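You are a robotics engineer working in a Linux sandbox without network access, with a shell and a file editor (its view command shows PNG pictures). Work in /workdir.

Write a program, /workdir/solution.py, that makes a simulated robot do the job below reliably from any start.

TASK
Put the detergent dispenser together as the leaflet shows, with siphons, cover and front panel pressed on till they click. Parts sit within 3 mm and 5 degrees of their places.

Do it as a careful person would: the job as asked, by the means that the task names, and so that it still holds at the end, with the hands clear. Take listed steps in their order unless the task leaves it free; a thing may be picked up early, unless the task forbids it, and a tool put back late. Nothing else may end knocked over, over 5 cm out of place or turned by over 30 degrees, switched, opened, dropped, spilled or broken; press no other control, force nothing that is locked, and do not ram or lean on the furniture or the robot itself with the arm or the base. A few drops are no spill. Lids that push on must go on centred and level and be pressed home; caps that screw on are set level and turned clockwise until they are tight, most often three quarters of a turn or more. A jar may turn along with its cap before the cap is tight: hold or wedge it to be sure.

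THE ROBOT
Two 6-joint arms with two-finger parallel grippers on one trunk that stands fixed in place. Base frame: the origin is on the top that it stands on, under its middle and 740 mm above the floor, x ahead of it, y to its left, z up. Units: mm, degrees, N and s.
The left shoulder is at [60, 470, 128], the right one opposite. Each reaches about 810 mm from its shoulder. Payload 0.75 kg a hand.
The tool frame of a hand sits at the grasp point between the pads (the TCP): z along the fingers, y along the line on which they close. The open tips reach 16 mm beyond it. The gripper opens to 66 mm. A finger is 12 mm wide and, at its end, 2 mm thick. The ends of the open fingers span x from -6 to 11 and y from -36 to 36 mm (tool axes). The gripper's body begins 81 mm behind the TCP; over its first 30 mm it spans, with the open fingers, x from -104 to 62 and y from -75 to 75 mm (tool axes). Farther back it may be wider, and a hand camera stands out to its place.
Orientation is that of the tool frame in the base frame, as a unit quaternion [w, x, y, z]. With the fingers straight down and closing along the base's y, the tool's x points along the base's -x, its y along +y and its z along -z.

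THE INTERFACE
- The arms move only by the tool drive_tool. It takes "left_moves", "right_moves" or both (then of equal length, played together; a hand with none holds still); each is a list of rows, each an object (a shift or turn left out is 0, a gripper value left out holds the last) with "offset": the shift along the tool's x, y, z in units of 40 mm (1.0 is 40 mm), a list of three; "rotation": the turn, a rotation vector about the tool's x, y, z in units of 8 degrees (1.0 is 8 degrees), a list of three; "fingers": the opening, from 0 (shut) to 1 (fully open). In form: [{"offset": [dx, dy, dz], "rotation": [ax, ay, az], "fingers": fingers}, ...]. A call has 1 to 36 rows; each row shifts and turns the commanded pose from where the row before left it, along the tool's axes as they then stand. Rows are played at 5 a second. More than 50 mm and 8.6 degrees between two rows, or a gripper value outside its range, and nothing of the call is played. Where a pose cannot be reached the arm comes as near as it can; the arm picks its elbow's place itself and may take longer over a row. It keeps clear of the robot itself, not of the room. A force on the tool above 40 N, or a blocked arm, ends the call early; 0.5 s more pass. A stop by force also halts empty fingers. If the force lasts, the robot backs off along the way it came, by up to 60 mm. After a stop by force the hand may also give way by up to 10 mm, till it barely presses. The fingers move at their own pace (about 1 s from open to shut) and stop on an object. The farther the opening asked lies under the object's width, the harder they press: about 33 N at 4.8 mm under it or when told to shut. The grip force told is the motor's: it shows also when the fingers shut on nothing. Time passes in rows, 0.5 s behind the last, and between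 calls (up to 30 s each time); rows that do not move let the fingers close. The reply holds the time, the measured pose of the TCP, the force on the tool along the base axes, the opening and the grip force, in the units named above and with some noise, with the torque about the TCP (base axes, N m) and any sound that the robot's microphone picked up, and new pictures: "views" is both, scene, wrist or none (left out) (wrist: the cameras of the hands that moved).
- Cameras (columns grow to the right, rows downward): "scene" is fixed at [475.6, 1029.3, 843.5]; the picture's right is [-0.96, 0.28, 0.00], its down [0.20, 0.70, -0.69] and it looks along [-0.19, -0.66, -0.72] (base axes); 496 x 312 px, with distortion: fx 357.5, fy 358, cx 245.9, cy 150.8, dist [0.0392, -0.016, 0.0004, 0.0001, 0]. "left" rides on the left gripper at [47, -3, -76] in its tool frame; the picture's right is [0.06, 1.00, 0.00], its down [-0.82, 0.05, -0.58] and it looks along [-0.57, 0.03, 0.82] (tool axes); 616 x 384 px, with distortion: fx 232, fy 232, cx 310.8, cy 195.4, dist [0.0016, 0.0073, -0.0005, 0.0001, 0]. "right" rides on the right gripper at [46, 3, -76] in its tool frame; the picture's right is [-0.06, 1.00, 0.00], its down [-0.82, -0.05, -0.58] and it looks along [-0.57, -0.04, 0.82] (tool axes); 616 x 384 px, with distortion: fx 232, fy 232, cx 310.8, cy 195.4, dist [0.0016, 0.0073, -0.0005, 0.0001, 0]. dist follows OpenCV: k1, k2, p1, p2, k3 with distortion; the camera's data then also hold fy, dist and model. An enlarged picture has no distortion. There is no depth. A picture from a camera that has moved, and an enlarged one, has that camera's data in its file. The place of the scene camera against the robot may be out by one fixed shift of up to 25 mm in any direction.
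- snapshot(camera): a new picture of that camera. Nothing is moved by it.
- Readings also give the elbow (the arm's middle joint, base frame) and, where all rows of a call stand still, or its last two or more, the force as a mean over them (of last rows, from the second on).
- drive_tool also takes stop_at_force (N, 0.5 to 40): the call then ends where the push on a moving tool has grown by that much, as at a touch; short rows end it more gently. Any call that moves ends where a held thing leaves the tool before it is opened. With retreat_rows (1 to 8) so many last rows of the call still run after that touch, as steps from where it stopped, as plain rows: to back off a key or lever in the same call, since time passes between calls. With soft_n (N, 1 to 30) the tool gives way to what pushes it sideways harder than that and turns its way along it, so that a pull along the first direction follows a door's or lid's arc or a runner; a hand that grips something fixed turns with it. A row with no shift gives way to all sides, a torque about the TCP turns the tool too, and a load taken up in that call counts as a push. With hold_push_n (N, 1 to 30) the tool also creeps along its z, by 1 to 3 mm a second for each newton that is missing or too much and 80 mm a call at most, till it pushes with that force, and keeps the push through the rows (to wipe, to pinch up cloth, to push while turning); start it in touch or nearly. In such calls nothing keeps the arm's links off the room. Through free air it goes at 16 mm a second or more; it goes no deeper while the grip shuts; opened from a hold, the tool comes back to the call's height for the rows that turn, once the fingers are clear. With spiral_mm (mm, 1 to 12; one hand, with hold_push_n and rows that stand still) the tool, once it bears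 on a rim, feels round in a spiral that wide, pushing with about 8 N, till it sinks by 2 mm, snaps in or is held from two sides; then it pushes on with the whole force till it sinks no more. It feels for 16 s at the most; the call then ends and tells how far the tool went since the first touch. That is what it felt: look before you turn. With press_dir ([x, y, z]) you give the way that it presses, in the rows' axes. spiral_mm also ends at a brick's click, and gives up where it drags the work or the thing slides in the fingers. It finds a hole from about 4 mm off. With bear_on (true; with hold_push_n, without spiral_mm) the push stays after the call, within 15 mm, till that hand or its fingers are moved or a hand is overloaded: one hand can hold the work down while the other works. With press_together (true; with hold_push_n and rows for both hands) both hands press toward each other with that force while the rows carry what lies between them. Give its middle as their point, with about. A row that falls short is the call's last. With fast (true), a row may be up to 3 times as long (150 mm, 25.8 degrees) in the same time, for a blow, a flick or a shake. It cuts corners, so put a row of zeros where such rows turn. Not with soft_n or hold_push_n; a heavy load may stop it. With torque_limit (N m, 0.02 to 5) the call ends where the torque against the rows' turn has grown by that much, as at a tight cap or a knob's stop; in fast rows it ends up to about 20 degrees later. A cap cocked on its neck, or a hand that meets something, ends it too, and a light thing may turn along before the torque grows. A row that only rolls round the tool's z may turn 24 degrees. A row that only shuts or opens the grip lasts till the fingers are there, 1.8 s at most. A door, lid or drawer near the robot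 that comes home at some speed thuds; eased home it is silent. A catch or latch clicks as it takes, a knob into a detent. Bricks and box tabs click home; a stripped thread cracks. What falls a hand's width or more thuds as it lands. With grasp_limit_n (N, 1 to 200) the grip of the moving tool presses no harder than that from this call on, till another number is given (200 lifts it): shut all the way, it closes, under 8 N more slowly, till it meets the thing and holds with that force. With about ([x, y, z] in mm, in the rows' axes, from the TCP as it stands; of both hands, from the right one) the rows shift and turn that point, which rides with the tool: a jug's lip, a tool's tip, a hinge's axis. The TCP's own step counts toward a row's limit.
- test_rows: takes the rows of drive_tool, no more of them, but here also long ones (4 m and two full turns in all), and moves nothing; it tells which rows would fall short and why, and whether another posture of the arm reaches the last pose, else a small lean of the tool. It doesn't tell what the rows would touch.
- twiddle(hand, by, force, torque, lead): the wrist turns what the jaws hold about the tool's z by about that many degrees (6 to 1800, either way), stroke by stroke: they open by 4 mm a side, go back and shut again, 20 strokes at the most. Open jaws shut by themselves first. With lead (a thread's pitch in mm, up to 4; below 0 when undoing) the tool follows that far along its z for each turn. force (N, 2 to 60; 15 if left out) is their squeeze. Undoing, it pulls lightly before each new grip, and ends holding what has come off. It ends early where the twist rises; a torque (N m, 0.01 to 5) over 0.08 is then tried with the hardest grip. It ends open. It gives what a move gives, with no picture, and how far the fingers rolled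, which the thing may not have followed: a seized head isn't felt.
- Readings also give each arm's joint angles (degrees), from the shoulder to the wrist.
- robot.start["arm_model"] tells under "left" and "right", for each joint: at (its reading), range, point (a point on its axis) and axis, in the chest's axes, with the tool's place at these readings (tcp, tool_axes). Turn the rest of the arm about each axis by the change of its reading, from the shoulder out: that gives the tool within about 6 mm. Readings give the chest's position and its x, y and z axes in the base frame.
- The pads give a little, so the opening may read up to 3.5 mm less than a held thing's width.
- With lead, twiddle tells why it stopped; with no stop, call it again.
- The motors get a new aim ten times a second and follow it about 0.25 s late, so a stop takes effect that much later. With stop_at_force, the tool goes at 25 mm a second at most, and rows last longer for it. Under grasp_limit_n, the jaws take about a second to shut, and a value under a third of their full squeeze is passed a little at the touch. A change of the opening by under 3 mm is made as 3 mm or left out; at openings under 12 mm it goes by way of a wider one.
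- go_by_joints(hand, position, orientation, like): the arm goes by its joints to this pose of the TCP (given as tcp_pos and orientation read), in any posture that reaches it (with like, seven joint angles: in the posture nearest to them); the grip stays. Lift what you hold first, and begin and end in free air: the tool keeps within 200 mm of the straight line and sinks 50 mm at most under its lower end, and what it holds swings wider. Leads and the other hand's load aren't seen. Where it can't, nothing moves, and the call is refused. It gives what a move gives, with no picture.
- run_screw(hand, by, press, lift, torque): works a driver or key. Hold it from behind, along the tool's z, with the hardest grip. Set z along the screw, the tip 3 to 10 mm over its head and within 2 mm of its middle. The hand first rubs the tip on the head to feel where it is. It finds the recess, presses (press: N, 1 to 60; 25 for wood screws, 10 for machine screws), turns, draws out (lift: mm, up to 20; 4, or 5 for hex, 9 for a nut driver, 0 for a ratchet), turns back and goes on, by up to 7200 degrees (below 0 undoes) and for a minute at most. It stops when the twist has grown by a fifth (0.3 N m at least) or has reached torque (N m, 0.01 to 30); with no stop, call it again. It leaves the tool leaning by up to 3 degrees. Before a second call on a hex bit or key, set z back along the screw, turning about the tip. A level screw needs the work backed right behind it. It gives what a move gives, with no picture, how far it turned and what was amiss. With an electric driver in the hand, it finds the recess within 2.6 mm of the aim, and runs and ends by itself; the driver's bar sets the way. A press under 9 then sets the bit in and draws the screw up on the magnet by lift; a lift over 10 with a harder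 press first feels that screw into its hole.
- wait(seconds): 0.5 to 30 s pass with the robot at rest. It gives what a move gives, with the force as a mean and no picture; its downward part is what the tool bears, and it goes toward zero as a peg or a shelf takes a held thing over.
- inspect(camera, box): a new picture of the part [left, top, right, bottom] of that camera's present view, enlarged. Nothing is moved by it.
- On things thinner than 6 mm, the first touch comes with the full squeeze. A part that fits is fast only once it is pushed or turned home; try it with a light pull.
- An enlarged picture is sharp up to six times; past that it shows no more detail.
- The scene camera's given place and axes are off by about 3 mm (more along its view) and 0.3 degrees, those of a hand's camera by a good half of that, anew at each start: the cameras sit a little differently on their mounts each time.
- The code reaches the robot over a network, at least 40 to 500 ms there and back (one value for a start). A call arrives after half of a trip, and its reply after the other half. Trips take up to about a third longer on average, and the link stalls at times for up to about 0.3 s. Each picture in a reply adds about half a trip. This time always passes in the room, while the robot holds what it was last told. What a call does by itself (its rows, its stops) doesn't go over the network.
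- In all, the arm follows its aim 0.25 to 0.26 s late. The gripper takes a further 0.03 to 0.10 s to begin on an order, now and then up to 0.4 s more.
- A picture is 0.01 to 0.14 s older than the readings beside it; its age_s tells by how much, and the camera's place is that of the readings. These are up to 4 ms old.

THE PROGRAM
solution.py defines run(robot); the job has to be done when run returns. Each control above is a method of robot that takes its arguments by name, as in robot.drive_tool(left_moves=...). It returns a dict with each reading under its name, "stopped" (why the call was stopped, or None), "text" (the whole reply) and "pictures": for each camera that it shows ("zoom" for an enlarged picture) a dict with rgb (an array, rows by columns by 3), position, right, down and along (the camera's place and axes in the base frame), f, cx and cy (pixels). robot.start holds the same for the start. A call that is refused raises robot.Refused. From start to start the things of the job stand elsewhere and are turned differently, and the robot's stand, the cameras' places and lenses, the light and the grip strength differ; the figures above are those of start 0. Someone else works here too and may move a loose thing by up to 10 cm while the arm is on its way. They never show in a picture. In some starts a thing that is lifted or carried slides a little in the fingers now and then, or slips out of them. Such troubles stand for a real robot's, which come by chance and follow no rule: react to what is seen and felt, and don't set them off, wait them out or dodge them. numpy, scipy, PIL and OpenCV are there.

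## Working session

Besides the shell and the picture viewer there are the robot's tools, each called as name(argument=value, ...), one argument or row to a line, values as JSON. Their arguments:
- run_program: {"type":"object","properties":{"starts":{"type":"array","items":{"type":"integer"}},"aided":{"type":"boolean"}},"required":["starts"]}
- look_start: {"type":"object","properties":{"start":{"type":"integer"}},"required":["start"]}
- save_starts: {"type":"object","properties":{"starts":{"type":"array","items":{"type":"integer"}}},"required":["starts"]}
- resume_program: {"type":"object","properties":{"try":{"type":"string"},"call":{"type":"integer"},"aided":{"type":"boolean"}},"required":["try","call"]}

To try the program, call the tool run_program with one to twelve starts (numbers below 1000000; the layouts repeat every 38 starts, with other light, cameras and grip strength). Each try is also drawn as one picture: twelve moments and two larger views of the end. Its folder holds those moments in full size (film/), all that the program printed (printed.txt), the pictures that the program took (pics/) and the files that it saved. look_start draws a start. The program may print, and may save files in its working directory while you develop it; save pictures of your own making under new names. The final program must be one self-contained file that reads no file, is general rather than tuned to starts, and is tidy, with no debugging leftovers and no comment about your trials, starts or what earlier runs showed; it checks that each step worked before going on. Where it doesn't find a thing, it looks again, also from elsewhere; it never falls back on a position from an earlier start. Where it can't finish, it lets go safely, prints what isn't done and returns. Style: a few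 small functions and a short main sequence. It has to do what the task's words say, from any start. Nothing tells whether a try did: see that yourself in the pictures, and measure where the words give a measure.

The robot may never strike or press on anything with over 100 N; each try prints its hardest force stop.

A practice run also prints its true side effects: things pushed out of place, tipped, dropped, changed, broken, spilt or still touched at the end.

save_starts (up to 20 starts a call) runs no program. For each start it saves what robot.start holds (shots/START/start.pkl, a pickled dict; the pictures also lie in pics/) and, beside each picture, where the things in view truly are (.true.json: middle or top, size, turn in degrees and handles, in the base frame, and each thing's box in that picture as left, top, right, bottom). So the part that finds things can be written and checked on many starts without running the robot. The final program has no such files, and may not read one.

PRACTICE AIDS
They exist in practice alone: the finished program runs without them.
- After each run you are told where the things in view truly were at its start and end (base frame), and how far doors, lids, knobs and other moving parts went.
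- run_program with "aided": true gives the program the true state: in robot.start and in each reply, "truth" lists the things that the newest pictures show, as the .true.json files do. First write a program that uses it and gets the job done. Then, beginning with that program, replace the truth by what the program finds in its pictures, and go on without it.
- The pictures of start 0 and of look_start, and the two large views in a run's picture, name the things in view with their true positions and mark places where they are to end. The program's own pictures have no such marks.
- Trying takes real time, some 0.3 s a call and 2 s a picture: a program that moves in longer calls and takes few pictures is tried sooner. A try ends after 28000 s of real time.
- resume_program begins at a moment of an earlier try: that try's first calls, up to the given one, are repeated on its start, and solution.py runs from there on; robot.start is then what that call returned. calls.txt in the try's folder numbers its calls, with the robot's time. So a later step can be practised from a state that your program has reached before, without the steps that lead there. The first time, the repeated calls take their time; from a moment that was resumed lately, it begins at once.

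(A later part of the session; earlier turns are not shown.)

```bash
cd /workdir; cat src/e_plan.py src/f_see.py
```

```text
# ---------------------------------------------------------------- planning

CELL, ORIGIN, CELLS = 1.5, np.array([-640.0, -620.0]), (760, 900)
HOVER = 50.0  # how far back from a grip the hand stops to look


@functools.cache
def finger_points(opening):
    """Points round both fingers, denser toward the tips."""
    points = []
    for z in (16, 12, 8, 3, -3, -10, -18, -26, -34, -42, -50):
        half, inside, outside = (np.interp(-z, -FINGER[:, 0], FINGER[:, k]) for k in (1, 2, 3))
        for x, y in itertools.product(np.linspace(-half, half, int(half / 2.6) + 2), (inside, outside)):
            points += [(x, y + opening / 2, z), (x, -y - opening / 2, z)]
    return np.array(points)


class Terrain:
    """A map of the heights of everything that stands about."""

    def __init__(self, things, arm):
        x, y = np.meshgrid(*(ORIGIN[k] + CELL * np.arange(CELLS[1 - k]) for k in (0, 1)))
        heights = np.clip((y - 135) * 1.4, 0, 290) * (np.abs(x) < 290)  # the leaflet leans away behind the board
        trunk = apply(arm.base, -SHOULDERS["left"])
        for (a, b, _), radius, top in ((trunk, 45, 900), (trunk, 95, 40), (arm.base[:3, 3], 75, 260), (arm.base[:3, 3], 160, 40)):
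            heights = np.maximum(heights, top * (np.hypot(x - a, y - b) < radius))
        for shape, T in things:
            points = apply(T, shape.cloud(1.4))
            np.maximum.at(heights, self.cells(points), points[:, 2])
        self.near, self.wide = (cv2.dilate(heights, cv2.getStructuringElement(cv2.MORPH_ELLIPSE, (n, n))) for n in (3, 15))

    @staticmethod
    def cells(points):
        return tuple(np.clip(np.rint((points[..., k] - ORIGIN[k]) / CELL), 0, CELLS[1 - k] - 1).astype(int) for k in (1, 0))

    def gap(self, poses, points, wide=True):
        """For each pose, the least height of these points over the map."""
        gaps = [np.zeros(0)]
        for k in range(0, len(poses), 500):
            p = points @ poses[k:k + 500, :3, :3].transpose(0, 2, 1) + poses[k:k + 500, None, :3, 3]
            gaps.append((p[..., 2] - (self.wide if wide else self.near)[self.cells(p)]).min(1))
        return np.concatenate(gaps)

    def grip_costs(self, arm, part, places):
        """How awkward each grip is with the part at each of these places; inf where it can't be done."""
        tools = np.asarray(places)[:, None] @ part.grips
        back = tools @ shift(0, 0, -HOVER)
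        freedom = np.min([arm.freedom(T) for T in (tools, back, shift(0, 0, 75) @ tools)], axis=0)
        costs = np.where((freedom > 2) & (tools[..., 2, 2] < -0.45), 8 / np.maximum(freedom, 2), np.inf)
        costs += 2 * (1 + tools[..., 2, 2]) + 3 * np.abs(tools[..., 2, 1]) + norm(tools[..., :2, 3] - arm.base[:2, 3], axis=-1) / 400
        body = np.min([self.gap(T[np.isfinite(costs)], HAND.cloud(16)) for T in (tools, back)], axis=0)
        costs[np.isfinite(costs)] += np.where(body > 4, 8 / np.maximum(body, 4), np.inf)
        for opening in np.unique(part.openings):
            chosen = np.isfinite(costs) & (part.openings == opening)
            points = np.vstack([finger_points(opening), finger_points(opening - 8)[:40]])
            tips = np.min([self.gap(tools[chosen] @ shift(0, 0, -d), points, wide=False) for d in (0, 12, 28)], axis=0)
            costs[chosen] += np.where(tips > 0.3, 0.5 * (self.gap(tools[chosen], points) < 0.3), np.inf)
        return costs + part.costs / 2 + part.failures

    def spots(self, part, rests):
        """Free places on the board where the part can be put down in one of these ways."""
        rng = np.random.default_rng(0)
        turns = np.array([part.resting(turn("z", a) @ rest @ shift(*-part.middle)) for rest in rests for a in range(0, 360, 15)])
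        places = turns[rng.integers(len(turns), size=8000)]
        places[:, :2, 3] += rng.uniform((-330, -150), (330, 100), (8000, 2))
        core = (0.7 * part.shape.corners + 0.3 * part.middle) @ places[:, :3, :3].transpose(0, 2, 1) + places[:, None, :3, 3]
        places = places[(np.abs(core[..., :2] - (0, -25)) < (342, 142)).all((1, 2))]
        return places[self.gap(places, part.shape.cloud(10)) > -0.2][:60000 // len(part.grips)]

    def plan(self, arm, part):
        """The next move: which grip to take, where to put the part, and whether that is its goal.

        A part that can't go straight in is first turned or stood up at free spots."""
        raises = np.repeat([0, part.drop], len(part.turns))
        places = np.array([shift(0, 0, h) @ part.goal @ S for h, S in zip(raises, part.turns * 2)])
        costs = self.grip_costs(arm, part, places) + (raises[:, None] > 0)
        now = self.grip_costs(arm, part, [part.pose])[0]
        if (now + costs).min() > 12:
            spots = self.spots(part, part.rests)
            detour = sum(norm(spots[:, :2, 3] - T[:2, 3], axis=1) for T in (part.pose, part.goal))[:, None] / 1000
            there, to_go = self.grip_costs(arm, part, spots) + detour, costs.min(0)
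            for _ in range(3):
                via = there + (there + to_go).min(1, keepdims=True, initial=np.inf) + 3
                to_go = np.minimum(to_go, via.min(0, initial=np.inf))
            places, costs = np.vstack([places, spots]), np.vstack([costs, via])
        place, grip = np.unravel_index(np.argmin(now + costs), costs.shape)
        if not np.isfinite(now[grip] + costs[place, grip]):
            raise Trouble(f"the {part.name} lies where it can't be gripped")
        return grip, places[place], place < len(raises)

    def route(self, arm, target, load, floor):
        """Joint angles that lead to the target: straight up, across above the floor and straight down, as low as is clear.

        Where the trunk is in the way, the arm draws in for the crossing."""
        points = np.vstack([HAND.cloud(16), finger_points(round(arm.width))[::3], load])
        ends, best = np.array([arm.tool, target]), (-np.inf, None)
        for drawn_in, lifts in itertools.product((0, 2), sorted(itertools.product((0, 25, 50, 80, 120, 170), repeat=2), key=sum)):
            up, down = (np.array([shift(0, 0, h) @ T for h in np.linspace(0, lift, lift // 15 + 1)]) for T, lift in zip(ends, lifts))
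            if best[0] < (10 if drawn_in else 22) and arm.freedom(np.vstack([up[1:], down])).min() >= 0:
                up, down = arm.joints(up), arm.joints(down[::-1])
                across = [up[-1], *[np.r_[q[0], -18, 120, 0, 78, q[5]] for q in (up[-1], down[0])[:drawn_in]], down[0]]
                tools = np.array([arm.base @ forward(q + arm.zero) for a, b in zip(across, across[1:])
                                  for q in np.linspace(a, b, int(np.abs(a - b).max() / 2.5) + 2)])
                gap = min(self.gap(tools, points).min(), max(10, (points @ tools[:, 2, :3].T + tools[:, 2, 3]).min() - floor))
                if gap > best[0]:
                    best = gap, [*up[1:], *across[1:], *down[1:]]
        if best[0] < 3:
            raise Trouble("there is no clear way for the hand")
        return best[1]

    def viewpoints(self, arm, point, distance):
        """Tool poses from which the camera sees the point past the fingers, the most convenient first."""
        aims = [turn("z", 90) @ DOWN @ turn("y", off) @ shift(*-arm.mount[:3, 3]) for off in (7, 15, 24)]
        leans = [(0, 0)] + [(lean, way) for lean in (12, 24, 36, 48) for way in range(0, 360, 45)]
        tools = np.array([shift(*point) @ turn("z", way) @ turn("x", lean) @ turn("z", spin - way) @ shift(0, 0, distance) @ aim
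                          for lean, way in leans for spin in range(0, 360, 45) for aim in aims])
        tools = tools[(arm.freedom(tools) > 6) & (self.gap(tools, np.vstack([HAND.cloud(16), finger_points(FULLY_OPEN)])) > 35)]
        steepness = unit((tools @ arm.mount)[:, :3, 3] - point)[:, 2]
        return tools[np.argsort(np.degrees(np.arccos(steepness.clip(0, 1))) + 0.1 * np.abs(arm.joints(tools) - arm.q).sum(1))]


# ---------------------------------------------------------------- seeing

def finger_hulls(arm):
    """The corners of the convex pieces of an arm's fingers, a little generous."""
    return [apply(arm.tool, [(x * (half + 2), side * (arm.width / 2 + y), z + 1) for z, half, inside, outside in FINGER[k:k + 2]
                             for x in (1, -1) for y in (inside - 0.7, outside + 1.5)]) for k in range(3) for side in (1, -1)]


def colour_mask(view, colour, balance=True):
    """The pixels of a colour; the board serves as a grey card."""
    rgb, grey = cv2.GaussianBlur(view.rgb, (0, 0), 0.8), np.full(3, 90.0)
    px = view.project([(x, y, DECK) for x in range(-340, 341, 8) for y in range(-170, 121, 8) if abs(x) > 110 or y < -125])
    if balance and view.shows(px).sum() > 60:
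        grey = np.percentile(view.read(rgb, px[view.shows(px)][None])[0], 35, axis=0) + 1
    hue, saturation, value = cv2.split(cv2.cvtColor(np.clip(rgb * (grey.mean() / grey), 0, 255).astype(np.uint8), cv2.COLOR_RGB2HSV))
    if colour == "pale":
        mask = (saturation < 45) & (value > 1.3 * grey.mean() + 8)
    else:
        bands = {"yellow": [(16, 34, 160), (20, 34, 115)][:1 + balance], "teal": [(70, 96, 80)], "blue": [(98, 122, 95)]}[colour]
        mask = np.any([(hue >= low) & (hue <= high) & (saturation > least) & (value > 25) for low, high, least in bands], axis=0)
    return mask.astype(np.uint8) * view.free


def outline_in(view, points):
    return cv2.convexHull(view.project(points).astype(np.float32))


def centroid(polygon):
    m = cv2.moments(polygon)
    return np.array([m["m10"], m["m01"]]) / m["m00"] if m["m00"] > 0 else polygon[0, 0]


def blobs(mask, least=25):
    """The convex outlines of a mask's patches."""
    contours = cv2.findContours(mask, cv2.RETR_EXTERNAL, cv2.CHAIN_APPROX_SIMPLE)[0]
    return [cv2.convexHull(c).astype(np.float32) for c in contours if cv2.contourArea(c) > least]


def tray_guesses(view):
    """Where the tray would be if a blue and a yellow patch were its labels, the likeliest first."""
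    def labels(colour):
        flat = [view.at_height(blob[:, 0], FLOOR)[:, :2].astype(np.float32) for blob in blobs(colour_mask(view, colour, balance=False))]
        sizes = [norm(np.log((np.sort(cv2.minAreaRect(p)[1]) + 1) / (16, 56))) for p in flat]
        return [(size, centroid(p[:, None])) for size, p in zip(sizes, flat) if size < 0.8]
    pairs = [(s + t + 3 * abs(np.log(norm(b - a) / 90 + 1e-3)), a, b) for s, a in labels("blue") for t, b in labels("yellow")]
    return [shift(*(a + b) / 2, 0) @ turn("z", heading(b - a) - 90) @ shift(-46, 0, 0)
            for odd, a, b in sorted(pairs, key=lambda pair: pair[0])[:3] if odd < 2]


def patches(view, colour, known):
    """The patches of a colour on and round the board, apart from the tray and these known parts: for each its
    convex outline, and which of its corners are cut off by something."""
    clear = view.free.copy()
    labels = [rectangle(16, 76, y - 10, y + 10, FLOOR) for y in (-45, 45)]
    for points in [apply(p.pose, p.shape.hull) for p in known if p.colour == colour] + ([TRAY.corners] if colour == "pale" else labels):
        cv2.fillConvexPoly(clear, outline_in(view, points).astype(np.int32), 0)
    mask = cv2.morphologyEx(colour_mask(view, colour) & clear, cv2.MORPH_OPEN, np.ones((3, 3), np.uint8))
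    for part in known:
        cv2.fillConvexPoly(clear, outline_in(view, apply(part.pose, part.shape.hull)).astype(np.int32), 0)
    clear, table = cv2.erode(clear, np.ones((7, 7), np.uint8)), outline_in(view, [(x, y, DECK) for x in (-520, 520) for y in (-300, 150)])
    return [(blob, clear[tuple(blob[:, 0, ::-1].T.astype(int))] == 0) for blob in blobs(mask)
            if cv2.pointPolygonTest(table, centroid(blob).tolist(), False) > 0]


def part_guesses(view, blob, cut, part, count=4):
    """Poses in which the part would have about this outline, the likeliest first."""
    rng, angles = np.random.default_rng(0), np.radians(np.arange(0, 360, 10))
    ways = np.array([np.cos(angles), np.sin(angles)])
    outline, whole = (blob[:, 0] @ ways).max(0), ~cut[(blob[:, 0] @ ways).argmax(0)]
    if whole.sum() < 14:
        return []
    tilts = Rotation.from_rotvec(rng.normal(size=(9000, 3)) * (1, 1, 0) * rng.choice((0, 4, 25), (9000, 1)), degrees=True)
    lies = np.array(part.lies)[rng.integers(len(part.lies), size=9000), :3, :3]
    axes = (Rotation.from_euler("z", rng.uniform(0, 360, 9000), degrees=True) * tilts).as_matrix() @ lies
    corners = (part.shape.hull - part.middle) @ axes.transpose(0, 2, 1)
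    lifts = rng.choice((0, 0, 0, 5, 12, 25, 45), 9000)
    places = view.at_height(np.tile(centroid(blob), (9000, 1)), (DECK + lifts - corners[..., 2].min(1))[:, None])
    for _ in range(3):
        gaps = outline - (view.project(places[:, None] + corners) @ ways).max(1)
        places = view.at_height(view.project(places) + gaps[:, whole] @ np.linalg.pinv(ways[:, whole]), places[:, 2:])
    misfit = np.sqrt((np.where(whole, gaps, gaps.clip(0)) ** 2).mean(1))
    misfit = misfit * norm(places - view.camera[:3, 3], axis=1) / view.f + tilts.magnitude() * 2 + lifts / 25
    chosen = []
    for k in np.argsort(misfit)[:300]:
        T = pose(places[k], axes[k]) @ shift(*-part.middle)
        if misfit[k] < 2 + 0.04 * np.ptp(part.shape.corners) and len(chosen) < count and not any(part.alike(T, other) for other in chosen):
            chosen.append(T)
    return chosen


def fit_part(views, part, guess, spread, others, loose=False, starts=200):
    """Fits a part about its own middle; spread is given in the axes of the work frame or as a 6 x 6 factor.

    A loose part is drawn onto the board or table as far as the pictures leave its height open."""
    middle = shift(*part.middle)
    fit = Fit(views, [(part.shape, inv(middle))], guess @ middle, spread, others, starts)
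    points = apply(fit.pose @ inv(middle), part.shape.cloud(4) if part.shape.tube is None else part.shape.hull)
    fit.afloat = (points[:, 2] - DECK * BOARD.contains(points * (1, 1, 0) + Z)).min()
    if loose and abs(fit.afloat) < 8:
        pull = fit.covariance[:, 2] / (fit.covariance[2, 2] + (0.08 + np.ptp(points, axis=0).max() / 700) ** 2)
        fit.pose = nudged(fit.pose, -fit.afloat * pull)
    fit.pose, fit.score = fit.pose @ inv(middle), fit.match - 1.2 / np.sqrt(fit.seen + 1)
    return fit


def stray_edges(view, part, T, others):
    """The length of the sharp edges inside a part's outline that are none of its own, as a share of its own."""
    inside = cv2.fillConvexPoly(np.zeros_like(view.free), outline_in(view, apply(T, part.shape.hull)).astype(np.int32), 1) & view.free
    own = view.project(view.visible_edges(part.shape, T, others, 9999)[0])
    scale = view.f / norm(apply(T, part.middle) - view.camera[:3, 3])
    for px in own:
        cv2.circle(inside, px.round().astype(int), int(2 + 1.3 * scale), 0, -1)
    edges = cv2.Canny(cv2.GaussianBlur(view.planes[..., 0] * 0.75, (0, 0), 1).astype(np.uint8), 20, 45) > 0
    return (edges & inside).sum() / (max(2, 1.5 * scale) * (len(own) + 1))


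def recognise(parts, views, newest):
    """Gives the missing parts their poses where a guess from the newest views holds in two or more views.

    Returns the points at which a part seems to lie that only one view shows."""
    known, missing, found = [p for p in parts if p.pose is not None], [p for p in parts if p.pose is None], []
    others = FIXED + [(p.shape, p.pose) for p in known]
    for part in missing:
        guesses = [T for T in [part.holder] if T is not None] + [shift(0, 0, h) @ part.goal for h in (0, 15, 30) if part.moved]
        for view in newest:
            guesses += [T for patch in patches(view, part.colour, known) for T in part_guesses(view, *patch, part)]
        for T in guesses:
            showing = [view for view in views if view.shows(view.project(apply(T, part.shape.cloud(10)))).mean() > 0.6][-4:]
            fit = fit_part(showing, part, T, np.array([7, 7, 7, 6, 6, 4.0]), others, loose=True, starts=40)
            if fit.score > 0.3 and fit.afloat > -8:
                stray = np.mean([stray_edges(view, part, fit.pose, others) for view in showing]) if part.colour == "pale" else 0
                found.append((fit.score - stray - min(0.1, abs(fit.afloat) / 80), part, fit.pose, len(showing)))
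    found = sorted([f for f in found if f[0] > 0.28], key=lambda f: -f[0])
    for _, part, T, count in found:
        inside = apply(T, part.shape.cloud(10))
        clash = max(p.shape.contains(apply(inv(p.pose), inside), 6 if p.colour == part.colour else -1).mean() if p.pose is not None else 0 for p in parts)
        if part.pose is None and count > 1 and clash < 0.3:
            part.pose, part.sure = T, part.shape.tube is None
    return [apply(T, part.middle) for _, part, T, count in found if part.pose is None and count == 1]


def bore_contrast(view, part, z):
    """How sharply the brightness steps round the ring where a tube's end face would have its bore."""
    angles, radii = np.meshgrid(np.radians(np.arange(0, 360, 6)), np.arange(3.5, 6.6, 0.3))
    face = np.stack([radii * np.cos(angles), radii * np.sin(angles), z + 0 * radii], -1)
    grey = np.log(view.read(view.planes[..., 0], view.project(apply(part.pose, face))))
    return np.median(np.ptp(grey, axis=0))


def spread_about(point, T, spread):
    """A spread given in the frame T, as a factor about a point in the axes of the work frame."""
    factor = np.kron(np.eye(2), T[:3, :3]) @ np.diag(spread)
    factor[:3] += np.cross(np.radians(factor[3:].T), point - T[:3, 3]).T
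    return factor


class Sight:
    """What is known of the scene, and the ways of looking at it."""

    def __init__(self, robot):
        self.arm, self.observer, self.parts = Arm(robot, "left"), Arm(robot, "right"), leaflet()
        self.carried, self.grip, self.hold = None, 0, np.eye(4)

    def things(self, but=None):
        return FIXED + [(p.shape, p.pose) for p in self.parts if p is not but and p.pose is not None and p is not self.carried]

    def terrain(self, but=None):
        return Terrain(self.things(but), self.arm)

    def travel(self, target):
        load = np.zeros((0, 3)) if self.carried is None else apply(self.hold, self.carried.shape.cloud(10))
        floor = 85 if any(part.pose is None for part in self.parts) else 45
        if not self.arm.follow(self.terrain().route(self.arm, target, load, floor)):
            raise Trouble("the arm was stopped on its way")

    def view(self, arm, points=None, margin=10):
        picture = arm.picture(points, margin)
        blind = finger_hulls(arm)
        if arm is self.observer and norm(self.arm.tool[:2, 3]) < 250:
            blind += finger_hulls(self.arm) + list(apply(self.arm.tool, HAND.corners).reshape(-1, 8, 3))
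        return View(picture, arm.camera(), blind)

    def locate(self, arm, views, starts=200):
        """Corrects the arm's own place and its views by the tray and board, if they show; returns whether they did."""
        camera, H = arm.camera(), arm.sway()
        others = [(p.shape, self.arm.tool @ self.hold if p is self.carried else p.pose) for p in self.parts if p.pose is not None]
        fit = Fit(views, [(shape, inv(camera)) for shape in (TRAY, BOARD)], camera,
                  np.linalg.cholesky(H @ arm.doubt @ H.T), others, starts)
        if fit.seen < 100 or fit.match < 0.38:
            return False
        arm.learn(camera @ inv(fit.pose) @ camera, fit.covariance / fit.match ** 4)
        for view in views:
            view.camera = arm.camera()
        return True

    def find_tray(self):
        """Looks over the table until the tray is found; from then on the arms work in the tray's frame."""
        arm = self.arm
        for bearing, height in ((-45, 400), (-10, 400), (-80, 400), (-45, 330), (25, 400), (-28, 330), (-62, 330)):
            camera = shift(*SHOULDERS["left"][:2], height) @ turn("z", bearing) @ shift(245, 0, 0) @ turn("y", -10) @ DOWN
            arm.follow([arm.joints(camera @ shift(*-arm.mount[:3, 3]))])
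            view, base = self.view(arm), arm.base
            for tray in tray_guesses(view):
                arm.base = inv(tray) @ base
                view.camera = arm.camera()
                if self.locate(arm, [view]):
                    arm.doubt = arm.doubt + np.diag([40, 40, 0, 0, 0, 8] + [0] * 6) ** 2 + UNSURE
                    return arm.learn(arm.camera(), np.diag([1.5, 1.5, 1, 0.25, 0.25, 0.15]) ** 2)
            arm.base = base
        raise Trouble("the tray was not found")

    def post_observer(self):
        """Sets the right hand's camera where it sees the tray from the side."""
        arm = self.observer
        arm.base = self.arm.base @ shift(*SHOULDERS["right"] - SHOULDERS["left"])
        for x, y, z in ((390, 290, 400), (420, 250, 370), (370, 270, 380), (500, 120, 330)):
            tool = shift(x, y, z) @ turn("z", heading((-x, -y))) @ turn("y", -38) @ DOWN @ shift(*-arm.mount[:3, 3])
            if arm.freedom(tool) > 0:
                arm.follow([arm.joints(shift(0, 0, max(0, 360 - arm.tool[2, 3])) @ arm.tool), arm.joints(tool)])
                if self.locate(arm, [self.view(arm, TRAY.corners, 70)], starts=300):
                    return
        raise Trouble("the right hand's camera does not find the tray")

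    def visit(self, tool):
        """Takes the camera to a viewpoint; returns whether it knows its place there."""
        arm = self.arm
        arm.grip(FULLY_OPEN)
        self.travel(tool)
        views = [self.view(arm)]
        if self.locate(arm, views):
            return True
        arm.doubt = arm.doubt + UNSURE
        return self.locate(arm, views, starts=300)

    def look_over(self, middle, reach, views):
        """Adds a view that shows as much as it can of a square area, from a side that is new."""
        arm, ticks = self.arm, np.linspace(-reach, reach, 15)
        area = np.array([(middle[0] + x, middle[1] + y, 2 * DECK) for x in ticks for y in ticks])
        tools, here = self.terrain().viewpoints(arm, area.mean(0), 250 + reach), View(arm.lens, arm.camera(), finger_hulls(arm))
        earlier = np.array([view.shows(view.project(area)) for view in views]).reshape(-1, len(area))
        worth, ways = 0.5 ** earlier.sum(0), unit((tools @ arm.mount)[:, :3, 3] - area.mean(0))
        apart = [norm(ways - unit(view.camera[:3, 3] - area.mean(0)), axis=1) for view, shown in zip(views, earlier) if shown.mean() > 0.4]
        seen = np.array([here.shows(here.project(apply(arm.tool @ inv(T), area))) for T in tools]) @ worth / worth.sum()
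        if self.visit(tools[np.argmax(seen + np.min(apart + [np.full(len(tools), 0.35)], axis=0) - 0.8 * (1 - ways[:, 2]) - np.linspace(0, 0.1, len(tools)))]):
            views.append(self.view(arm, area, 15))

    def search(self, wanted, *points):
        """Looks for the parts whose place is unknown, round these points and all over, till the wanted one is found."""
        board = [((230, -15), 140), ((-215, -15), 130), ((-350, -15), 110)]
        areas, views = [(p, 90) for p in points] + board, []
        further = [((0, -15), 140)] + board + [((x, -200), 140) for x in (0, 280, -280)]
        while areas and len(views) < 30 and any(p.pose is None for p in self.parts):
            area, count = areas.pop(0), len(views)
            for _ in range(2):
                self.look_over(*area, views)
            hints = recognise(self.parts, views, views[count:])
            if hints and area[1] > 90:
                areas.insert(0, (hints[0], 90))
            if not areas and wanted.pose is None and further:
                areas = [further.pop(0)]
```

```bash
cd /workdir; cat src/g_do.py src/z_main.py; ls dev; cat dev/build.py dev/ed.py
```

```text
# ---------------------------------------------------------------- handling

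LOOSE, FIRM = np.array([5, 5, 3, 3, 3, 4.0]), np.array([2, 2, 2, 1.5, 1.5, 1.5])  # how far a part may be off
GRIPPED = np.array([4, 1.1, 4, 1.2, 7, 1.2])  # the same between the fingers, in the tool's axes


class Worker(Sight):
    """Moves the parts with the left hand while the right hand's camera watches."""

    def centred(self, hold):
        """The nearest hold in which the fingers lie flat on the part and have it in their middle."""
        grip = self.carried.grips[self.grip]
        return nudged(np.eye(4), between(np.eye(4), hold @ grip) * (1, 0, 1, 0, 1, 0)) @ inv(grip)

    def measure(self, part, spread, *alternatives):
        """Looks at a part and corrects where it is; returns the hand camera's picture of it."""
        arm, carried = self.arm, part is self.carried
        corners = apply(arm.tool @ self.hold if carried else part.pose, part.shape.corners)
        at_tray, views = np.all(np.abs(corners.mean(0)[:2]) < (110, 130)), []
        for eye in (arm, self.observer)[:1 + int(at_tray)]:
            views.append(self.view(eye, np.vstack([corners, TRAY.corners]) if at_tray else None, 20))
            self.locate(eye, views[-1:])
            if not at_tray or np.ptp(corners, axis=0).max() < 80:
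                views[-1] = self.view(eye, corners, 25)
        guess = arm.tool @ self.centred(self.hold) if carried else part.pose
        spread = spread_about(apply(guess, part.middle), arm.tool @ shift(0, 0, 10), spread) if carried else spread
        fit = max((fit_part(views, part, T, spread, self.things(but=part), loose=not (carried or at_tray))
                   for T in (guess, *alternatives)), key=lambda fit: fit.score)
        if fit.score < 0.25:
            raise Trouble(f"the {part.name} isn't where it was expected")
        part.pose, self.hold = fit.pose, inv(arm.tool) @ fit.pose
        return views[0]

    def tell_ends(self, part):
        """Looks at the ends of a siphon to find the open one."""
        contrasts = {0: 0.14, 35: 0.14}
        for z in contrasts:
            end, outward = apply(part.pose, (0, 0, z)), part.pose[:3, 2] * (1 if z else -1)
            if outward[2] > -0.5:
                tools = self.terrain().viewpoints(self.arm, end, 220)
                facing = unit((tools @ self.arm.mount)[:, :3, 3] - end) @ unit(outward + 0.9 * Z)
                self.visit(tools[np.argmax(facing - np.linspace(0, 0.04, len(tools)))])
                contrasts[z] = bore_contrast(self.measure(part, LOOSE), part, z)
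        part.pose, part.sure = part.pose @ part.twin if contrasts[35] > contrasts[0] else part.pose, True

    def pick(self, part, grip):
        """Takes hold of a part; false if a close look shows that it lies otherwise than planned."""
        arm, expected = self.arm, part.pose
        arm.grip(FULLY_OPEN)
        self.travel(expected @ part.grips[grip] @ shift(0, 0, -HOVER))
        self.measure(part, LOOSE, *([expected @ part.twin] if part.colour == "pale" and abs(expected[2, 2]) < 0.8 else []))
        if not part.alike(expected, part.pose):
            return False
        tool, shallow = part.pose @ part.grips[grip], part.costs[grip] > 0
        arm.grip(part.openings[grip])
        arm.follow([arm.joints(tool @ shift(0, 0, -22))])
        arm.settle(tool @ shift(0, 0, -22), 1.5)
        left = arm.glide(tool @ shift(0, 0, 4 * shallow), tool[:3, 2], 8, 4 if shallow else 8)
        if left > 10:
            raise Trouble(f"the fingers met something before the {part.name}")
        if left > 1.5:
            arm.follow([arm.joints(arm.tool @ shift(0, 0, -0.7))], 0)
        arm.grip(0)
        if not max(0.5, part.widths[grip] - 4) < arm.width < part.widths[grip] + 2.5:
            raise Trouble(f"the fingers missed the {part.name}")
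        self.carried, self.grip, arm.holding, part.moved, part.clicked = part, grip, True, True, False
        self.hold = self.centred(inv(arm.tool) @ part.pose)
        return True

    def let_go(self, wider=14):
        """Opens the fingers a little and draws them back."""
        arm = self.arm
        if self.carried:
            self.carried.pose = arm.tool @ self.hold
        self.carried, arm.holding = None, False
        arm.grip(arm.width + wider)
        back = np.array([arm.tool @ shift(0, 0, -d) for d in (4, 10, 20, 35, HOVER)])
        arm.follow(arm.joints(back[:1 + np.cumprod(arm.freedom(back[1:]) > 0).sum()]))

    def put_down(self, part, place, look=True):
        self.travel(shift(0, 0, 30) @ place @ inv(self.hold))
        if look:
            self.measure(part, GRIPPED)
        self.arm.settle(shift(0, 0, 12) @ place @ inv(self.hold), 2)
        self.arm.glide(shift(0, 0, -8) @ place @ inv(self.hold), -Z, 8)

    def line_up(self, part, place):
        """Brings the held part to this pose and looks at it there; returns how far it has been pushed up in the fingers."""
        self.arm.settle(place @ inv(self.hold), 1.2)
        expected = self.hold
        self.measure(part, GRIPPED)
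        return (apply(part.pose, part.shape.corners) - apply(self.arm.tool @ expected, part.shape.corners))[:, 2].max()

    def insert(self, part, place):
        """Lowers the held part into its place level by level; where it catches, it goes back a level and is lined up anew."""
        arm, low = self.arm, place[2, 3] - part.goal[2, 3]
        stages = [shift(0, 0, level - low) @ place for level in part.levels if level > low] + [place]
        skews = [turn("z", side * part.skew) for side in (1, -1)]
        skew = max(skews, key=lambda S: arm.freedom(stages[0] @ S @ inv(self.hold)))
        self.travel(shift(0, 0, 6) @ stages[0] @ skew @ inv(self.hold))
        self.measure(part, GRIPPED)
        k = misses = 0
        while misses < 8:
            turned, last = skew if k == 0 else np.eye(4), k == len(stages) - 2
            if self.line_up(part, stages[k] @ turned) > 3.5 and k > 0:
                k, misses = k - 1, misses + 1
                continue
            aside = shift(*0.2 * misses * np.array([np.cos(2.4 * misses), np.sin(2.4 * misses), 0]))
            here, below, clicks = *(aside @ T @ turned @ inv(self.hold) for T in stages[k:k + 2]), arm.clicks
            arm.settle(here, 0.7)
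            left = arm.glide(shift(0, 0, -4 * last) @ below, -Z) - 4 * last
            if part.push and left < 4 and arm.clicks == clicks:
                left = arm.glide(shift(0, 0, -8) @ below, -Z, STRONGEST + min(misses, 3) * 2, 1.5) - 8
            part.clicked = arm.clicks > clicks
            if part.clicked or (last and left < 2.5 and (not part.push or misses > 2)):
                return
            k, misses = (k + 1, misses) if left < 3.5 and not last else (k, misses + 1)
        raise Trouble(f"the {part.name} does not go in")

    def press(self, part):
        """Presses the part home with the shut fingertips."""
        arm, clicks = self.arm, self.arm.clicks
        tools = np.array([shift(*apply(part.pose, part.push)) @ turn("z", a) @ DOWN @ shift(0, 0, -16) for a in range(0, 360, 90)])
        tool = tools[np.argmin(np.abs(arm.joints(tools) - arm.q).sum(1) + 999 * (arm.freedom(tools) < 3))]
        self.travel(shift(0, 0, 15) @ tool)
        arm.grip(0)
        arm.settle(shift(0, 0, 8) @ tool, 1.2)
        arm.glide(shift(0, 0, -14) @ tool, -Z, STRONGEST + 5, 3)
        part.clicked |= arm.clicks > clicks
        self.let_go(0)
        self.check(part)

    def check(self, part, *alternatives):
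        """Looks where a part has come to rest."""
        self.arm.grip(FULLY_OPEN)
        self.measure(part, FIRM if alternatives else LOOSE, *alternatives)

    def move(self, part):
        """Brings the part one step nearer to its place."""
        if not part.sure:
            self.tell_ends(part)
        grip, place, final = self.terrain(part).plan(self.arm, part)
        part.failures[grip] += 0.4
        if self.pick(part, grip):
            (self.insert if final else self.put_down)(part, place)
            self.let_go(part.openings[grip] - part.widths[grip] + 1)
            self.check(part, *[shift(0, 0, part.goal[2, 3] - place[2, 3]) @ place] * int(final))

    def recover(self):
        """Frees the hand, putting down what it still holds, and forgets where the loose parts were."""
        arm, part = self.arm, self.carried
        with contextlib.suppress(Trouble):
            if arm.holding:
                terrain, now = self.terrain(), arm.tool @ self.hold
                spots = terrain.spots(part, [pose((0, 0, 0), now[:3, :3])])
                tools = spots @ inv(self.hold)
                good = (arm.freedom(shift(0, 0, 30) @ tools) > 3) & (terrain.gap(tools, HAND.cloud(16)) > 4) & (terrain.gap(tools, finger_points(FULLY_OPEN)) > -6)
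                costs = np.abs(arm.joints(tools[good]) - arm.q).sum(1) + 0.5 * norm(spots[good, :2, 3] - (np.sign(now[0, 3]) * 210, -50), axis=1)
                if good.any():
                    self.put_down(part, spots[good][np.argmin(costs)], look=False)
        with contextlib.suppress(Trouble):
            self.let_go()
        for loose in self.parts:
            loose.pose = loose.pose if loose.done else None

    def install(self, part):
        """Gets a part into its place and checks it there; returns whether it is."""
        last_seen = []
        for _ in range(16):
            try:
                if part.pose is None:
                    self.search(part, *last_seen)
                if part.pose is None:
                    return False
                miss = part.miss(part.pose)
                if norm(miss[:2]) > 2.6 or norm(miss[3:]) > 4.5 or miss[2] > (4 if part.push else 2.3):
                    self.move(part)
                elif part.push and not part.clicked:
                    self.press(part)
                else:
                    part.done = True
                    return True
            except (Trouble, ValueError) as trouble:
                print(f"{part.name}: {trouble}; looking again")
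                last_seen = [self.arm.tool[:3, 3]]
                self.recover()
        return False

    def withdraw(self):
        """Takes the hand up and away from the work."""
        with contextlib.suppress(Trouble):
            self.arm.grip(FULLY_OPEN)
            self.travel(self.terrain().viewpoints(self.arm, np.array([0, -15, RIM]), 300)[0])


def run(robot):
    worker = Worker(robot)
    parts = worker.parts
    try:
        worker.find_tray()
        worker.search(parts[0])
        worker.post_observer()
        for part in parts:
            if part.seat:
                part.goal = shift(*apply(part.seat.pose, (0, 0, 20))[:2], part.goal[2, 3])
            if not worker.install(part):
                break
    except (Trouble, ValueError, robot.Refused) as trouble:
        print(trouble)
        worker.recover()
    worker.withdraw()
    left = [part.name for part in parts if not part.done]
    print("Not done: " + ", ".join(left) if left else "The dispenser is put together.")
__pycache__
bench.pkl
bench.py
bench0.py
bshow.py
build.py
bundle.pkl
bundle.py
cams.pkl
crop.py
e1.py
e2.py
e3.py
e4.py
ed.py
fshow.py
hooks.py
kin.py
lg.py
load.py
m.png
m2.png
mdl.py
mg.py
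mock.py
mont.py
over.py
sr.py
t1.py
t10.py
t11.py
t12.py
t13.py
t14.py
t15.py
t16.py
t17.py
t18.py
t19.py
t2.py
t20.py
t21.py
t22.py
t23.py
t24.py
t25.py
t26.py
t3.py
t4.py
t5.py
t6.py
t7.py
t8.py
t9.py
tab.py
tab.txt
tab2.py
x0.py
x1.py
import sys,glob
s=''.join(open(f).read() for f in sorted(glob.glob('/workdir/src/[a-z]_*.py')))
if len(sys.argv)>1: s+=f"\n\nexec(open('/workdir/dev/hooks.py').read())\n"+(f"exec(open('/workdir/dev/{sys.argv[1]}.py').read())\n" if sys.argv[1]!='dev' else '')
open('/workdir/solution.py','w').write(s);compile(s,'s','exec');print(len(s.splitlines()),'lines')
def sub(f,a,b,n=1):
    f=f if '/' in f else '/workdir/src/'+[x for x in __import__('os').listdir('/workdir/src') if x.startswith(f)][0]
    s=open(f).read();assert s.count(a)>=1,(f,a);open(f,'w').write(s.replace(a,b) if n==0 else s.replace(a,b,n))
def span(f,a,b,new):
    f=f if '/' in f else '/workdir/src/'+[x for x in __import__('os').listdir('/workdir/src') if x.startswith(f)][0]
    s=open(f).read();i=s.index(a);j=s.index(b,i) if b else len(s);open(f,'w').write(s[:i]+new+s[j:])
```

```bash
cd /workdir; cat dev/hooks.py; cat dev/mock.py; cat dev/lg.py; cat dev/load.py; ls runs | tail -20; ls shots | wc -l
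```

```text
import pickle,time,sys,traceback,copy
np.set_printoptions(precision=2,suppress=True,linewidth=200)
LOG=open('log.txt','w');REC=[];T0=time.time();CALLS=[0];TRUTH={}
def say(*a): print('%4d %3.0fs'%(CALLS[0],time.time()-T0),*a,file=LOG,flush=True)
def ptxt(T): return '%s %s'%(T[:3,3].round(1),Rotation.from_matrix(T[:3,:3]).as_euler('ZYX',degrees=True).round(1))
def wrap(cls,name,after=None,before=None):
    f=getattr(cls,name) if not isinstance(cls,dict) else cls[name]
    def g(*a,**k):
        if before: before(*a,**k)
        r=f(*a,**k)
        if after: after(r,*a,**k)
        return r
    if isinstance(cls,dict): cls[name]=g
    else: setattr(cls,name,g)
class Spy:
    def __init__(s,rb): s.rb=rb;s.start=rb.start;s.Refused=rb.Refused
    def __getattr__(s,n):
        def g(**k):
            r=getattr(s.rb,n)(**k);CALLS[0]+=1
            if r.get('stopped'): say('STOPPED',r['stopped'][:150])
            tail=r['text'].split('chest axes')[-1].split('\n')[1:] if n!='inspect' else []
            tail=[t for t in tail if not t.startswith(('stops so far','stopped','truth'))]
            if tail: say('TEXT',' | '.join(tail)[:250])
            for t in r.get('truth') or []: TRUTH[t['name']]=t
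            return r
        return g
def shot(views,placed,tag):
    ims=[]
    for v in views:
        im=v.rgb[...,::-1].copy();im[v.free==0]=(im[v.free==0]*0.75+np.array([50,0,25])).astype(np.uint8)
        for i,(s,T) in enumerate(placed):
            p,t,*b=v.visible_edges(s,T,placed[:i]+placed[i+1:],450)
            for x,y in np.rint(v.project(p)).astype(int):
                if 0<=y<im.shape[0] and 0<=x<im.shape[1]: im[y,x]=(0,0,255) if i==0 else (255,0,255)
        cv2.putText(im,'%d %s'%(CALLS[0],tag),(3,14),0,.45,(0,255,0),1);ims.append(im)
    for k,im in enumerate(ims): cv2.imwrite('v%04d_%s_%d.jpg'%(CALLS[0],tag.split()[0],k),im,[1,92])
_loc=Sight.locate
def locate(self,arm,views,starts=200):
    c=arm.camera();q=arm.q.copy();ok=_loc(self,arm,views,starts);f=LASTFIT[0]
    say('locate',arm.hand[0],ok*'' or ('' if ok else 'FAILED'),'m%.2f n%d'%(f.match,f.seen),between(c,arm.camera()).round(1))
    if ok: REC.append(('cam',arm.hand,q,arm.camera(),f.covariance,arm.mount))
    if not ok or starts>200 or CALLS[0]<4: shot(views,self.things(),'locate %.2f'%f.match)
    return ok
Sight.locate=locate
LASTFIT=[None];FITS=[];SHAPES=[TRAY,BOARD,DIVIDER,BAFFLE,INSERT,SIPHON,COVER,PANEL]
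wrap(Fit,'__init__',lambda r,s,*a,**k:LASTFIT.__setitem__(0,s))
def after_fit(f,views,part,guess,spread,others,*a,**k):
    if sys._getframe(2).f_code.co_name in('recognise',): return
    say(' fit',part.name,'m%.2f n%d'%(f.match,f.seen),ptxt(f.pose),'step',between(guess,f.pose).round(1),'err',terr(part,f.pose),'sd %.2f %.2f'%(f.doubt[:3].max(),f.doubt[3:].max()))
    FITS.append((CALLS[0],part.name,[VIEWS.index(v) for v in views],guess,spread,[([x.boxes is s.boxes for x in SHAPES].index(True),T) for s,T in others],k,f.pose,f.match,truthW(None,NAMES.get(part.name,part.name))))
    shot(views,[(part.shape,f.pose)]+list(others),'fit %s %.2f'%(part.name,f.match))
wrap(globals(),'fit_part',after_fit)
def terr(part,T):
    t=truthW(None,NAMES.get(part.name,part.name));p=apply(T,part.shape.corners)
    return '' if t is None else (apply(T,part.middle)-t[0]).round(1)
def after_rec(r,parts,views,newest):
    say('  recognise hints',np.round(r),[p.name for p in parts if p.pose is None])
    SCANS.extend(newest)
    for v in newest: v.survey=True
SCANS=[]
wrap(globals(),'recognise',after_rec)
NAMES={'cover':'insert cover'}
def after_search(r,self,*a):
    for p in self.parts:
        if not p.done:
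            t=truthW(self.arm,NAMES.get(p.name,p.name))
            say('FOUND',p.name,'--' if p.pose is None else '%s mid %s'%(ptxt(p.pose),apply(p.pose,p.middle).round(1)),'truth',t)
    shot(SCANS,[(p.shape,p.pose) for p in self.parts if p.pose is not None],'search');SCANS.clear()
wrap(Sight,'search',after_search)
wrap(Sight,'view',lambda v,s,arm,*a,**k:(setattr(v,'call',CALLS[0]),setattr(v,'hand',arm.hand),setattr(v,'width',arm.width),setattr(v,'mount',arm.mount),VIEWS.append(v)))
VIEWS=[]
wrap(Arm,'settle',lambda r,s,T,*a,**k:say('  settled',between(T,s.tool)))
GL=[None,0]
def after_glide(r,s,T,w,*a,**k):
    tr=[m for m in REC[GL[1]:] if m[0]=='move']
    def lat(m):
        d=(m[6]-T)[:3,3];return d-(d@w)*w
    say('  glided left %.1f'%r,'off',between(T,s.tool).round(1),'w%.1f'%s.width,'latmax %.1f'%max([norm(lat(m)) for m in tr]+[0]),' '.join('%.1f:%.0f'%((T-m[6])[:3,3]@w,-m[5]@w) for m in tr[-7:]))
wrap(Arm,'glide',after_glide,lambda s,*a,**k:GL.__setitem__(slice(0,2),[s.tool,len(REC)]))
def truthW(arm,name):
    t=TRUTH.get(name)
    return None if t is None else (apply(pose((0,-25,0))@inv(pose(TRUTH['grey work board']['centre'][:2]+[0])@turn('z',TRUTH['grey work board']['yaw'])),t['centre']).round(1),t['yaw'],t['tilt'],t['foot_top_z'])
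wrap(Arm,'grip',lambda r,s,o:o or say('  grip',o,'->',s.width))
def after_follow(r,s,path,*a,**k): REC.append(('move',CALLS[0],s.hand,np.array(path[-1]),s.q.copy(),s.force.copy(),s.tool,s.width,s.aim.copy()))
wrap(Arm,'follow',after_follow)
wrap(Terrain,'plan',lambda r,s,arm,part,*a,**k:say('PLAN',part.name,'grip',r[0],ptxt(part.pose@part.grips[r[0]]),'to',ptxt(r[1]),r[2],'q',arm.joints(part.pose@part.grips[r[0]]).round(0),arm.joints(r[1]@part.grips[r[0]]).round(0)))
wrap(Worker,'install',lambda r,s,p:say('RESULT',p.name,r,'' if p.pose is None else p.miss(p.pose),p.clicked,truthW(s.arm,NAMES.get(p.name,p.name))))
wrap(Worker,'line_up',lambda r,*a:r>2 and say('  PUSHED %.1f'%r))
wrap(globals(),'bore_contrast',lambda r,v,p,z:say('  bore',z,'%.3f'%r))
wrap(Trouble,'__init__',lambda r,s,*a:say('TROUBLE',*a))
def guarded(f):
    def g(robot):
        try: f(Spy(robot))
        except Exception: say(traceback.format_exc());print(traceback.format_exc()[-600:])
        finally:
            pickle.dump((REC,[dict(jpg=cv2.imencode('.png',v.rgb)[1],f=v.f,cx=v.centre[0],cy=v.centre[1],camera=v.camera,free=np.packbits(v.free),call=v.call,hand=v.hand,width=v.width,mount=v.mount,survey=getattr(v,'survey',False)) for v in VIEWS]),open('rec.pkl','wb'));pickle.dump(FITS,open('fits.pkl','wb'));say('end')
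    return g
if 'run' in globals(): run=guarded(run)
import sys,glob,pickle,json,time,traceback,types
exec(''.join(open(f).read() for f in sorted(glob.glob('/workdir/src/[a-z]_*.py'))))
np.set_printoptions(precision=1,suppress=True,linewidth=170)
def ptxt(T): return '%s %s'%(T[:3,3].round(),Rotation.from_matrix(T[:3,:3]).as_euler('ZYX',degrees=True).round())
def layout(n):
    tr={}
    for f in glob.glob('/workdir/shots/%d/pics/*.true.json'%n):
        d=json.load(open(f))
        for t in (d if isinstance(d,list) else d.get('things',d.get('truth',[]))): tr[t['name']]=t
    b=tr['grey work board'];W=shift(0,-25,0)@inv(shift(*b['centre'][:2],0)@turn('z',b['yaw']));out={}
    for p in leaflet():
        t=tr.get({'cover':'insert cover'}.get(p.name,p.name))
        if t is None: out[p.name]=shift(296,-5,DECK) if p.name=='cover' else shift(151,-115,DECK);continue
        T=shift(*apply(W,t['centre']))@turn('z',t['yaw']-b['yaw'])@turn('x',t['tilt'])@shift(*-p.middle)
        out[p.name]=T if t['tilt'] else p.resting(T)
    return W,out
class Mock:
    class Refused(Exception): pass
    def __init__(s,n):
        s.start=pickle.load(open('/workdir/shots/%d/start.pkl'%n,'rb'));s.W,s.true=layout(n);s.r=dict(s.start);s.T={};s.held=None;s.n=0
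        for h in('left','right'):
            w,x,y,z=s.start[h+'_orientation'];s.T[h]=pose(s.start[h+'_tcp_pos'],Rotation.from_quat([x,y,z,w]).as_matrix())
    def drive_tool(s,**k):
        (h,rows),=k.items();h=h[:-6];s.n+=1;s.r['text']='';s.r['stopped']=None
        assert 0<len(rows)<=36
        for r in rows:
            o,a=np.array(r.get('offset',[0,0,0]))*40,np.array(r.get('rotation',[0,0,0]))*8
            assert norm(o)<=50 and norm(a)<=8.6,(o,a)
            s.T[h]=s.T[h]@nudged(np.eye(4),np.r_[o,a])
            if 'fingers' in r:
                w=r['fingers']*66;tool=s.W@s.T[h]
                if w>0: s.held=None
                else:
                    for p in WK[0].parts:
                        G=s.true[p.name]@p.grips;d=norm(G[:,:3,3]-tool[:3,3],axis=1)+10*norm(G[:,:3,1]-tool[:3,1],axis=1)
                        if d.min()<9: s.held=(p,inv(tool)@s.true[p.name]);w=p.widths[d.argmin()]-1
                s.r[h+'_gripper_width']=w
        if s.held and h=='left':
            p=s.held[0];T=s.W@s.T[h]@s.held[1];near=norm(p.miss(T)[:2])<4 and norm(p.miss(T)[3:])<6
            low=p.miss(T)[2] if near else apply(T,p.shape.hull)[:,2].min()-DECK
            s.true[p.name]=shift(0,0,max(0,-low))@T
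            if near and low<0 and p.push: s.r['text']='snap'
        elif h=='left':
            for p in WK[0].parts:
                m=p.miss(s.true[p.name])
                if norm(m[:2])<4 and p.drop: s.true[p.name]=shift(0,0,-m[2])@s.true[p.name]
        x,y,z,w=Rotation.from_matrix(s.T[h][:3,:3]).as_quat();s.r[h+'_orientation']=[w,x,y,z];s.r[h+'_tcp_pos']=s.T[h][:3,3]
        s.r[h+'_ft_force']=[0,0,0]
        return dict(s.r)
    def inspect(s,camera,box): return {'pictures':{'zoom':s.start['pictures'][camera]}}
WK=[None];RB=[None];LOGS=[]
def ft(s): WK[0]=s;s.arm.base=RB[0].W@s.arm.base
Sight.find_tray=ft;Sight.locate=lambda *a,**k:True
PLAY=PLAY*0
def fit_part(views,part,guess,spread,others,loose=False,starts=0):
    T=min((RB[0].true[part.name]@S for S in part.turns),key=lambda T:norm(between(T,guess)[3:]))
    return types.SimpleNamespace(pose=T,score=.7)
def recognise(parts,views,newest):
    for p in parts:
        if p.pose is None: p.pose,p.sure=RB[0].true[p.name],p.shape.tube is None
    return []
def bore_contrast(v,p,z): return .05 if z else .3
_plan=Terrain.plan
def plan(s,arm,p):
    r=_plan(s,arm,p);LOGS.append(p.name[0]+p.name.split()[-1][0]+str(r[0])+'*'*int(r[2]));return r
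Terrain.plan=plan
if __name__=='__main__':
  for n in (map(int,sys.argv[1:]) if len(sys.argv)>1 else range(38)):
    RB[0]=Mock(n);LOGS.clear();t=time.time();print(n,end=' ')
    try: run(RB[0])
    except Exception: print(traceback.format_exc()[-700:])
    print('   ',' '.join(LOGS),RB[0].n,'calls %.0fs'%(time.time()-t),flush=True)
import sys,re
a=sys.argv;lo,hi=(int(a[3]),int(a[4])) if len(a)>4 else (0,9999);pat=a[5] if len(a)>5 else a[3] if len(a)==4 else r'PLAN|fit|glided|grip 0|TROUBLE|TEXT|STOPPED|RESULT|FAILED|bore|PUSHED|Error'
for l in open('/workdir/runs/%s_start%s/log.txt'%(a[1],a[2])):
    if l[:4].strip().isdigit() and lo<=int(l[:4])<=hi and re.search(pat,l):
        l=re.sub(r'^ *(\d+) +\d+s',r'\1',l.rstrip());l=re.sub(r' sd .*| latmax \S+|array|long |liquid |front ','',l);l=re.sub(r' +',' ',l).replace('[ ','[').replace(' ]',']').replace('. ',' ').replace('.]',']').replace('-0 ','0 ')
        print(l[:190])
import sys,pickle,glob,json,time
exec(''.join(open(f).read() for f in sorted(glob.glob('/workdir/src/[a-y]_*.py'))))
np.set_printoptions(precision=2,suppress=True,linewidth=170)
def cam_of(pic): 
    R=np.c_[pic['right'],pic['down'],pic['along']];u,_,v=np.linalg.svd(R);return pose(pic['position'],u@v)
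def overlay(view,placed,k=1,col=(0,255,0)):
    im=cv2.resize(view.rgb[...,::-1],None,fx=k,fy=k,interpolation=cv2.INTER_CUBIC).copy()
    fr=cv2.resize(view.free,None,fx=k,fy=k,interpolation=cv2.INTER_NEAREST)
    im[(fr==0)]=(im[fr==0]*0.7+np.array([60,0,30])).astype(np.uint8)
    for i,(s,T) in enumerate(placed):
        p,t,*b=view.visible_edges(s,T,placed[:i]+placed[i+1:],5000)
        for u in (view.project(p)+0.5)*k-0.5:
            x,y=int(round(u[0])),int(round(u[1]))
            cv2.circle(im,(x,y),1 if k>2 else 0,[(0,0,255),(255,0,255),(0,200,0),(255,120,0)][i%4],-1)
    return im
def montage(ims,c,f='/workdir/dev/m.png'):
    h=max(i.shape[0] for i in ims); w=max(i.shape[1] for i in ims)
    ims=[cv2.copyMakeBorder(i,0,h-i.shape[0],0,w-i.shape[1],0) for i in ims]
    while len(ims)%c: ims.append(ims[0]*0)
    cv2.imwrite(f,np.vstack([np.hstack(ims[i:i+c]) for i in range(0,len(ims),c)]))
def views_of(run):
    R,V=pickle.load(open('/workdir/runs/%s/rec.pkl'%run,'rb'));out=[]
    for d in V:
        v=View(dict(rgb=cv2.imdecode(d['jpg'],1),f=d['f'],cx=d['cx'],cy=d['cy']),d['camera'])
        h,w=v.rgb.shape[:2];v.free=np.unpackbits(d["free"])[:h*w].reshape(h,w);v.call=d['call'];v.hand=d['hand'];v.width=d['width'];v.mount=d['mount'];v.survey=d.get('survey');out.append(v)
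    return out
def ptxt(T): return '%s %s'%(T[:3,3].round(1),Rotation.from_matrix(T[:3,:3]).as_euler('ZYX',degrees=True).round(1))
E=lambda p,a:pose(p,Rotation.from_euler('ZYX',a,degrees=True).as_matrix())
018_start10
018_start20
018_start24
018_start25
018_start27
018_start31
018_start34
018_start39
019_start20
019_start31
019_start34
019_start39
020_start20
020_start31
020_start34
020_start39
021_start33
021_start34
021_start39
021_start8
40
```

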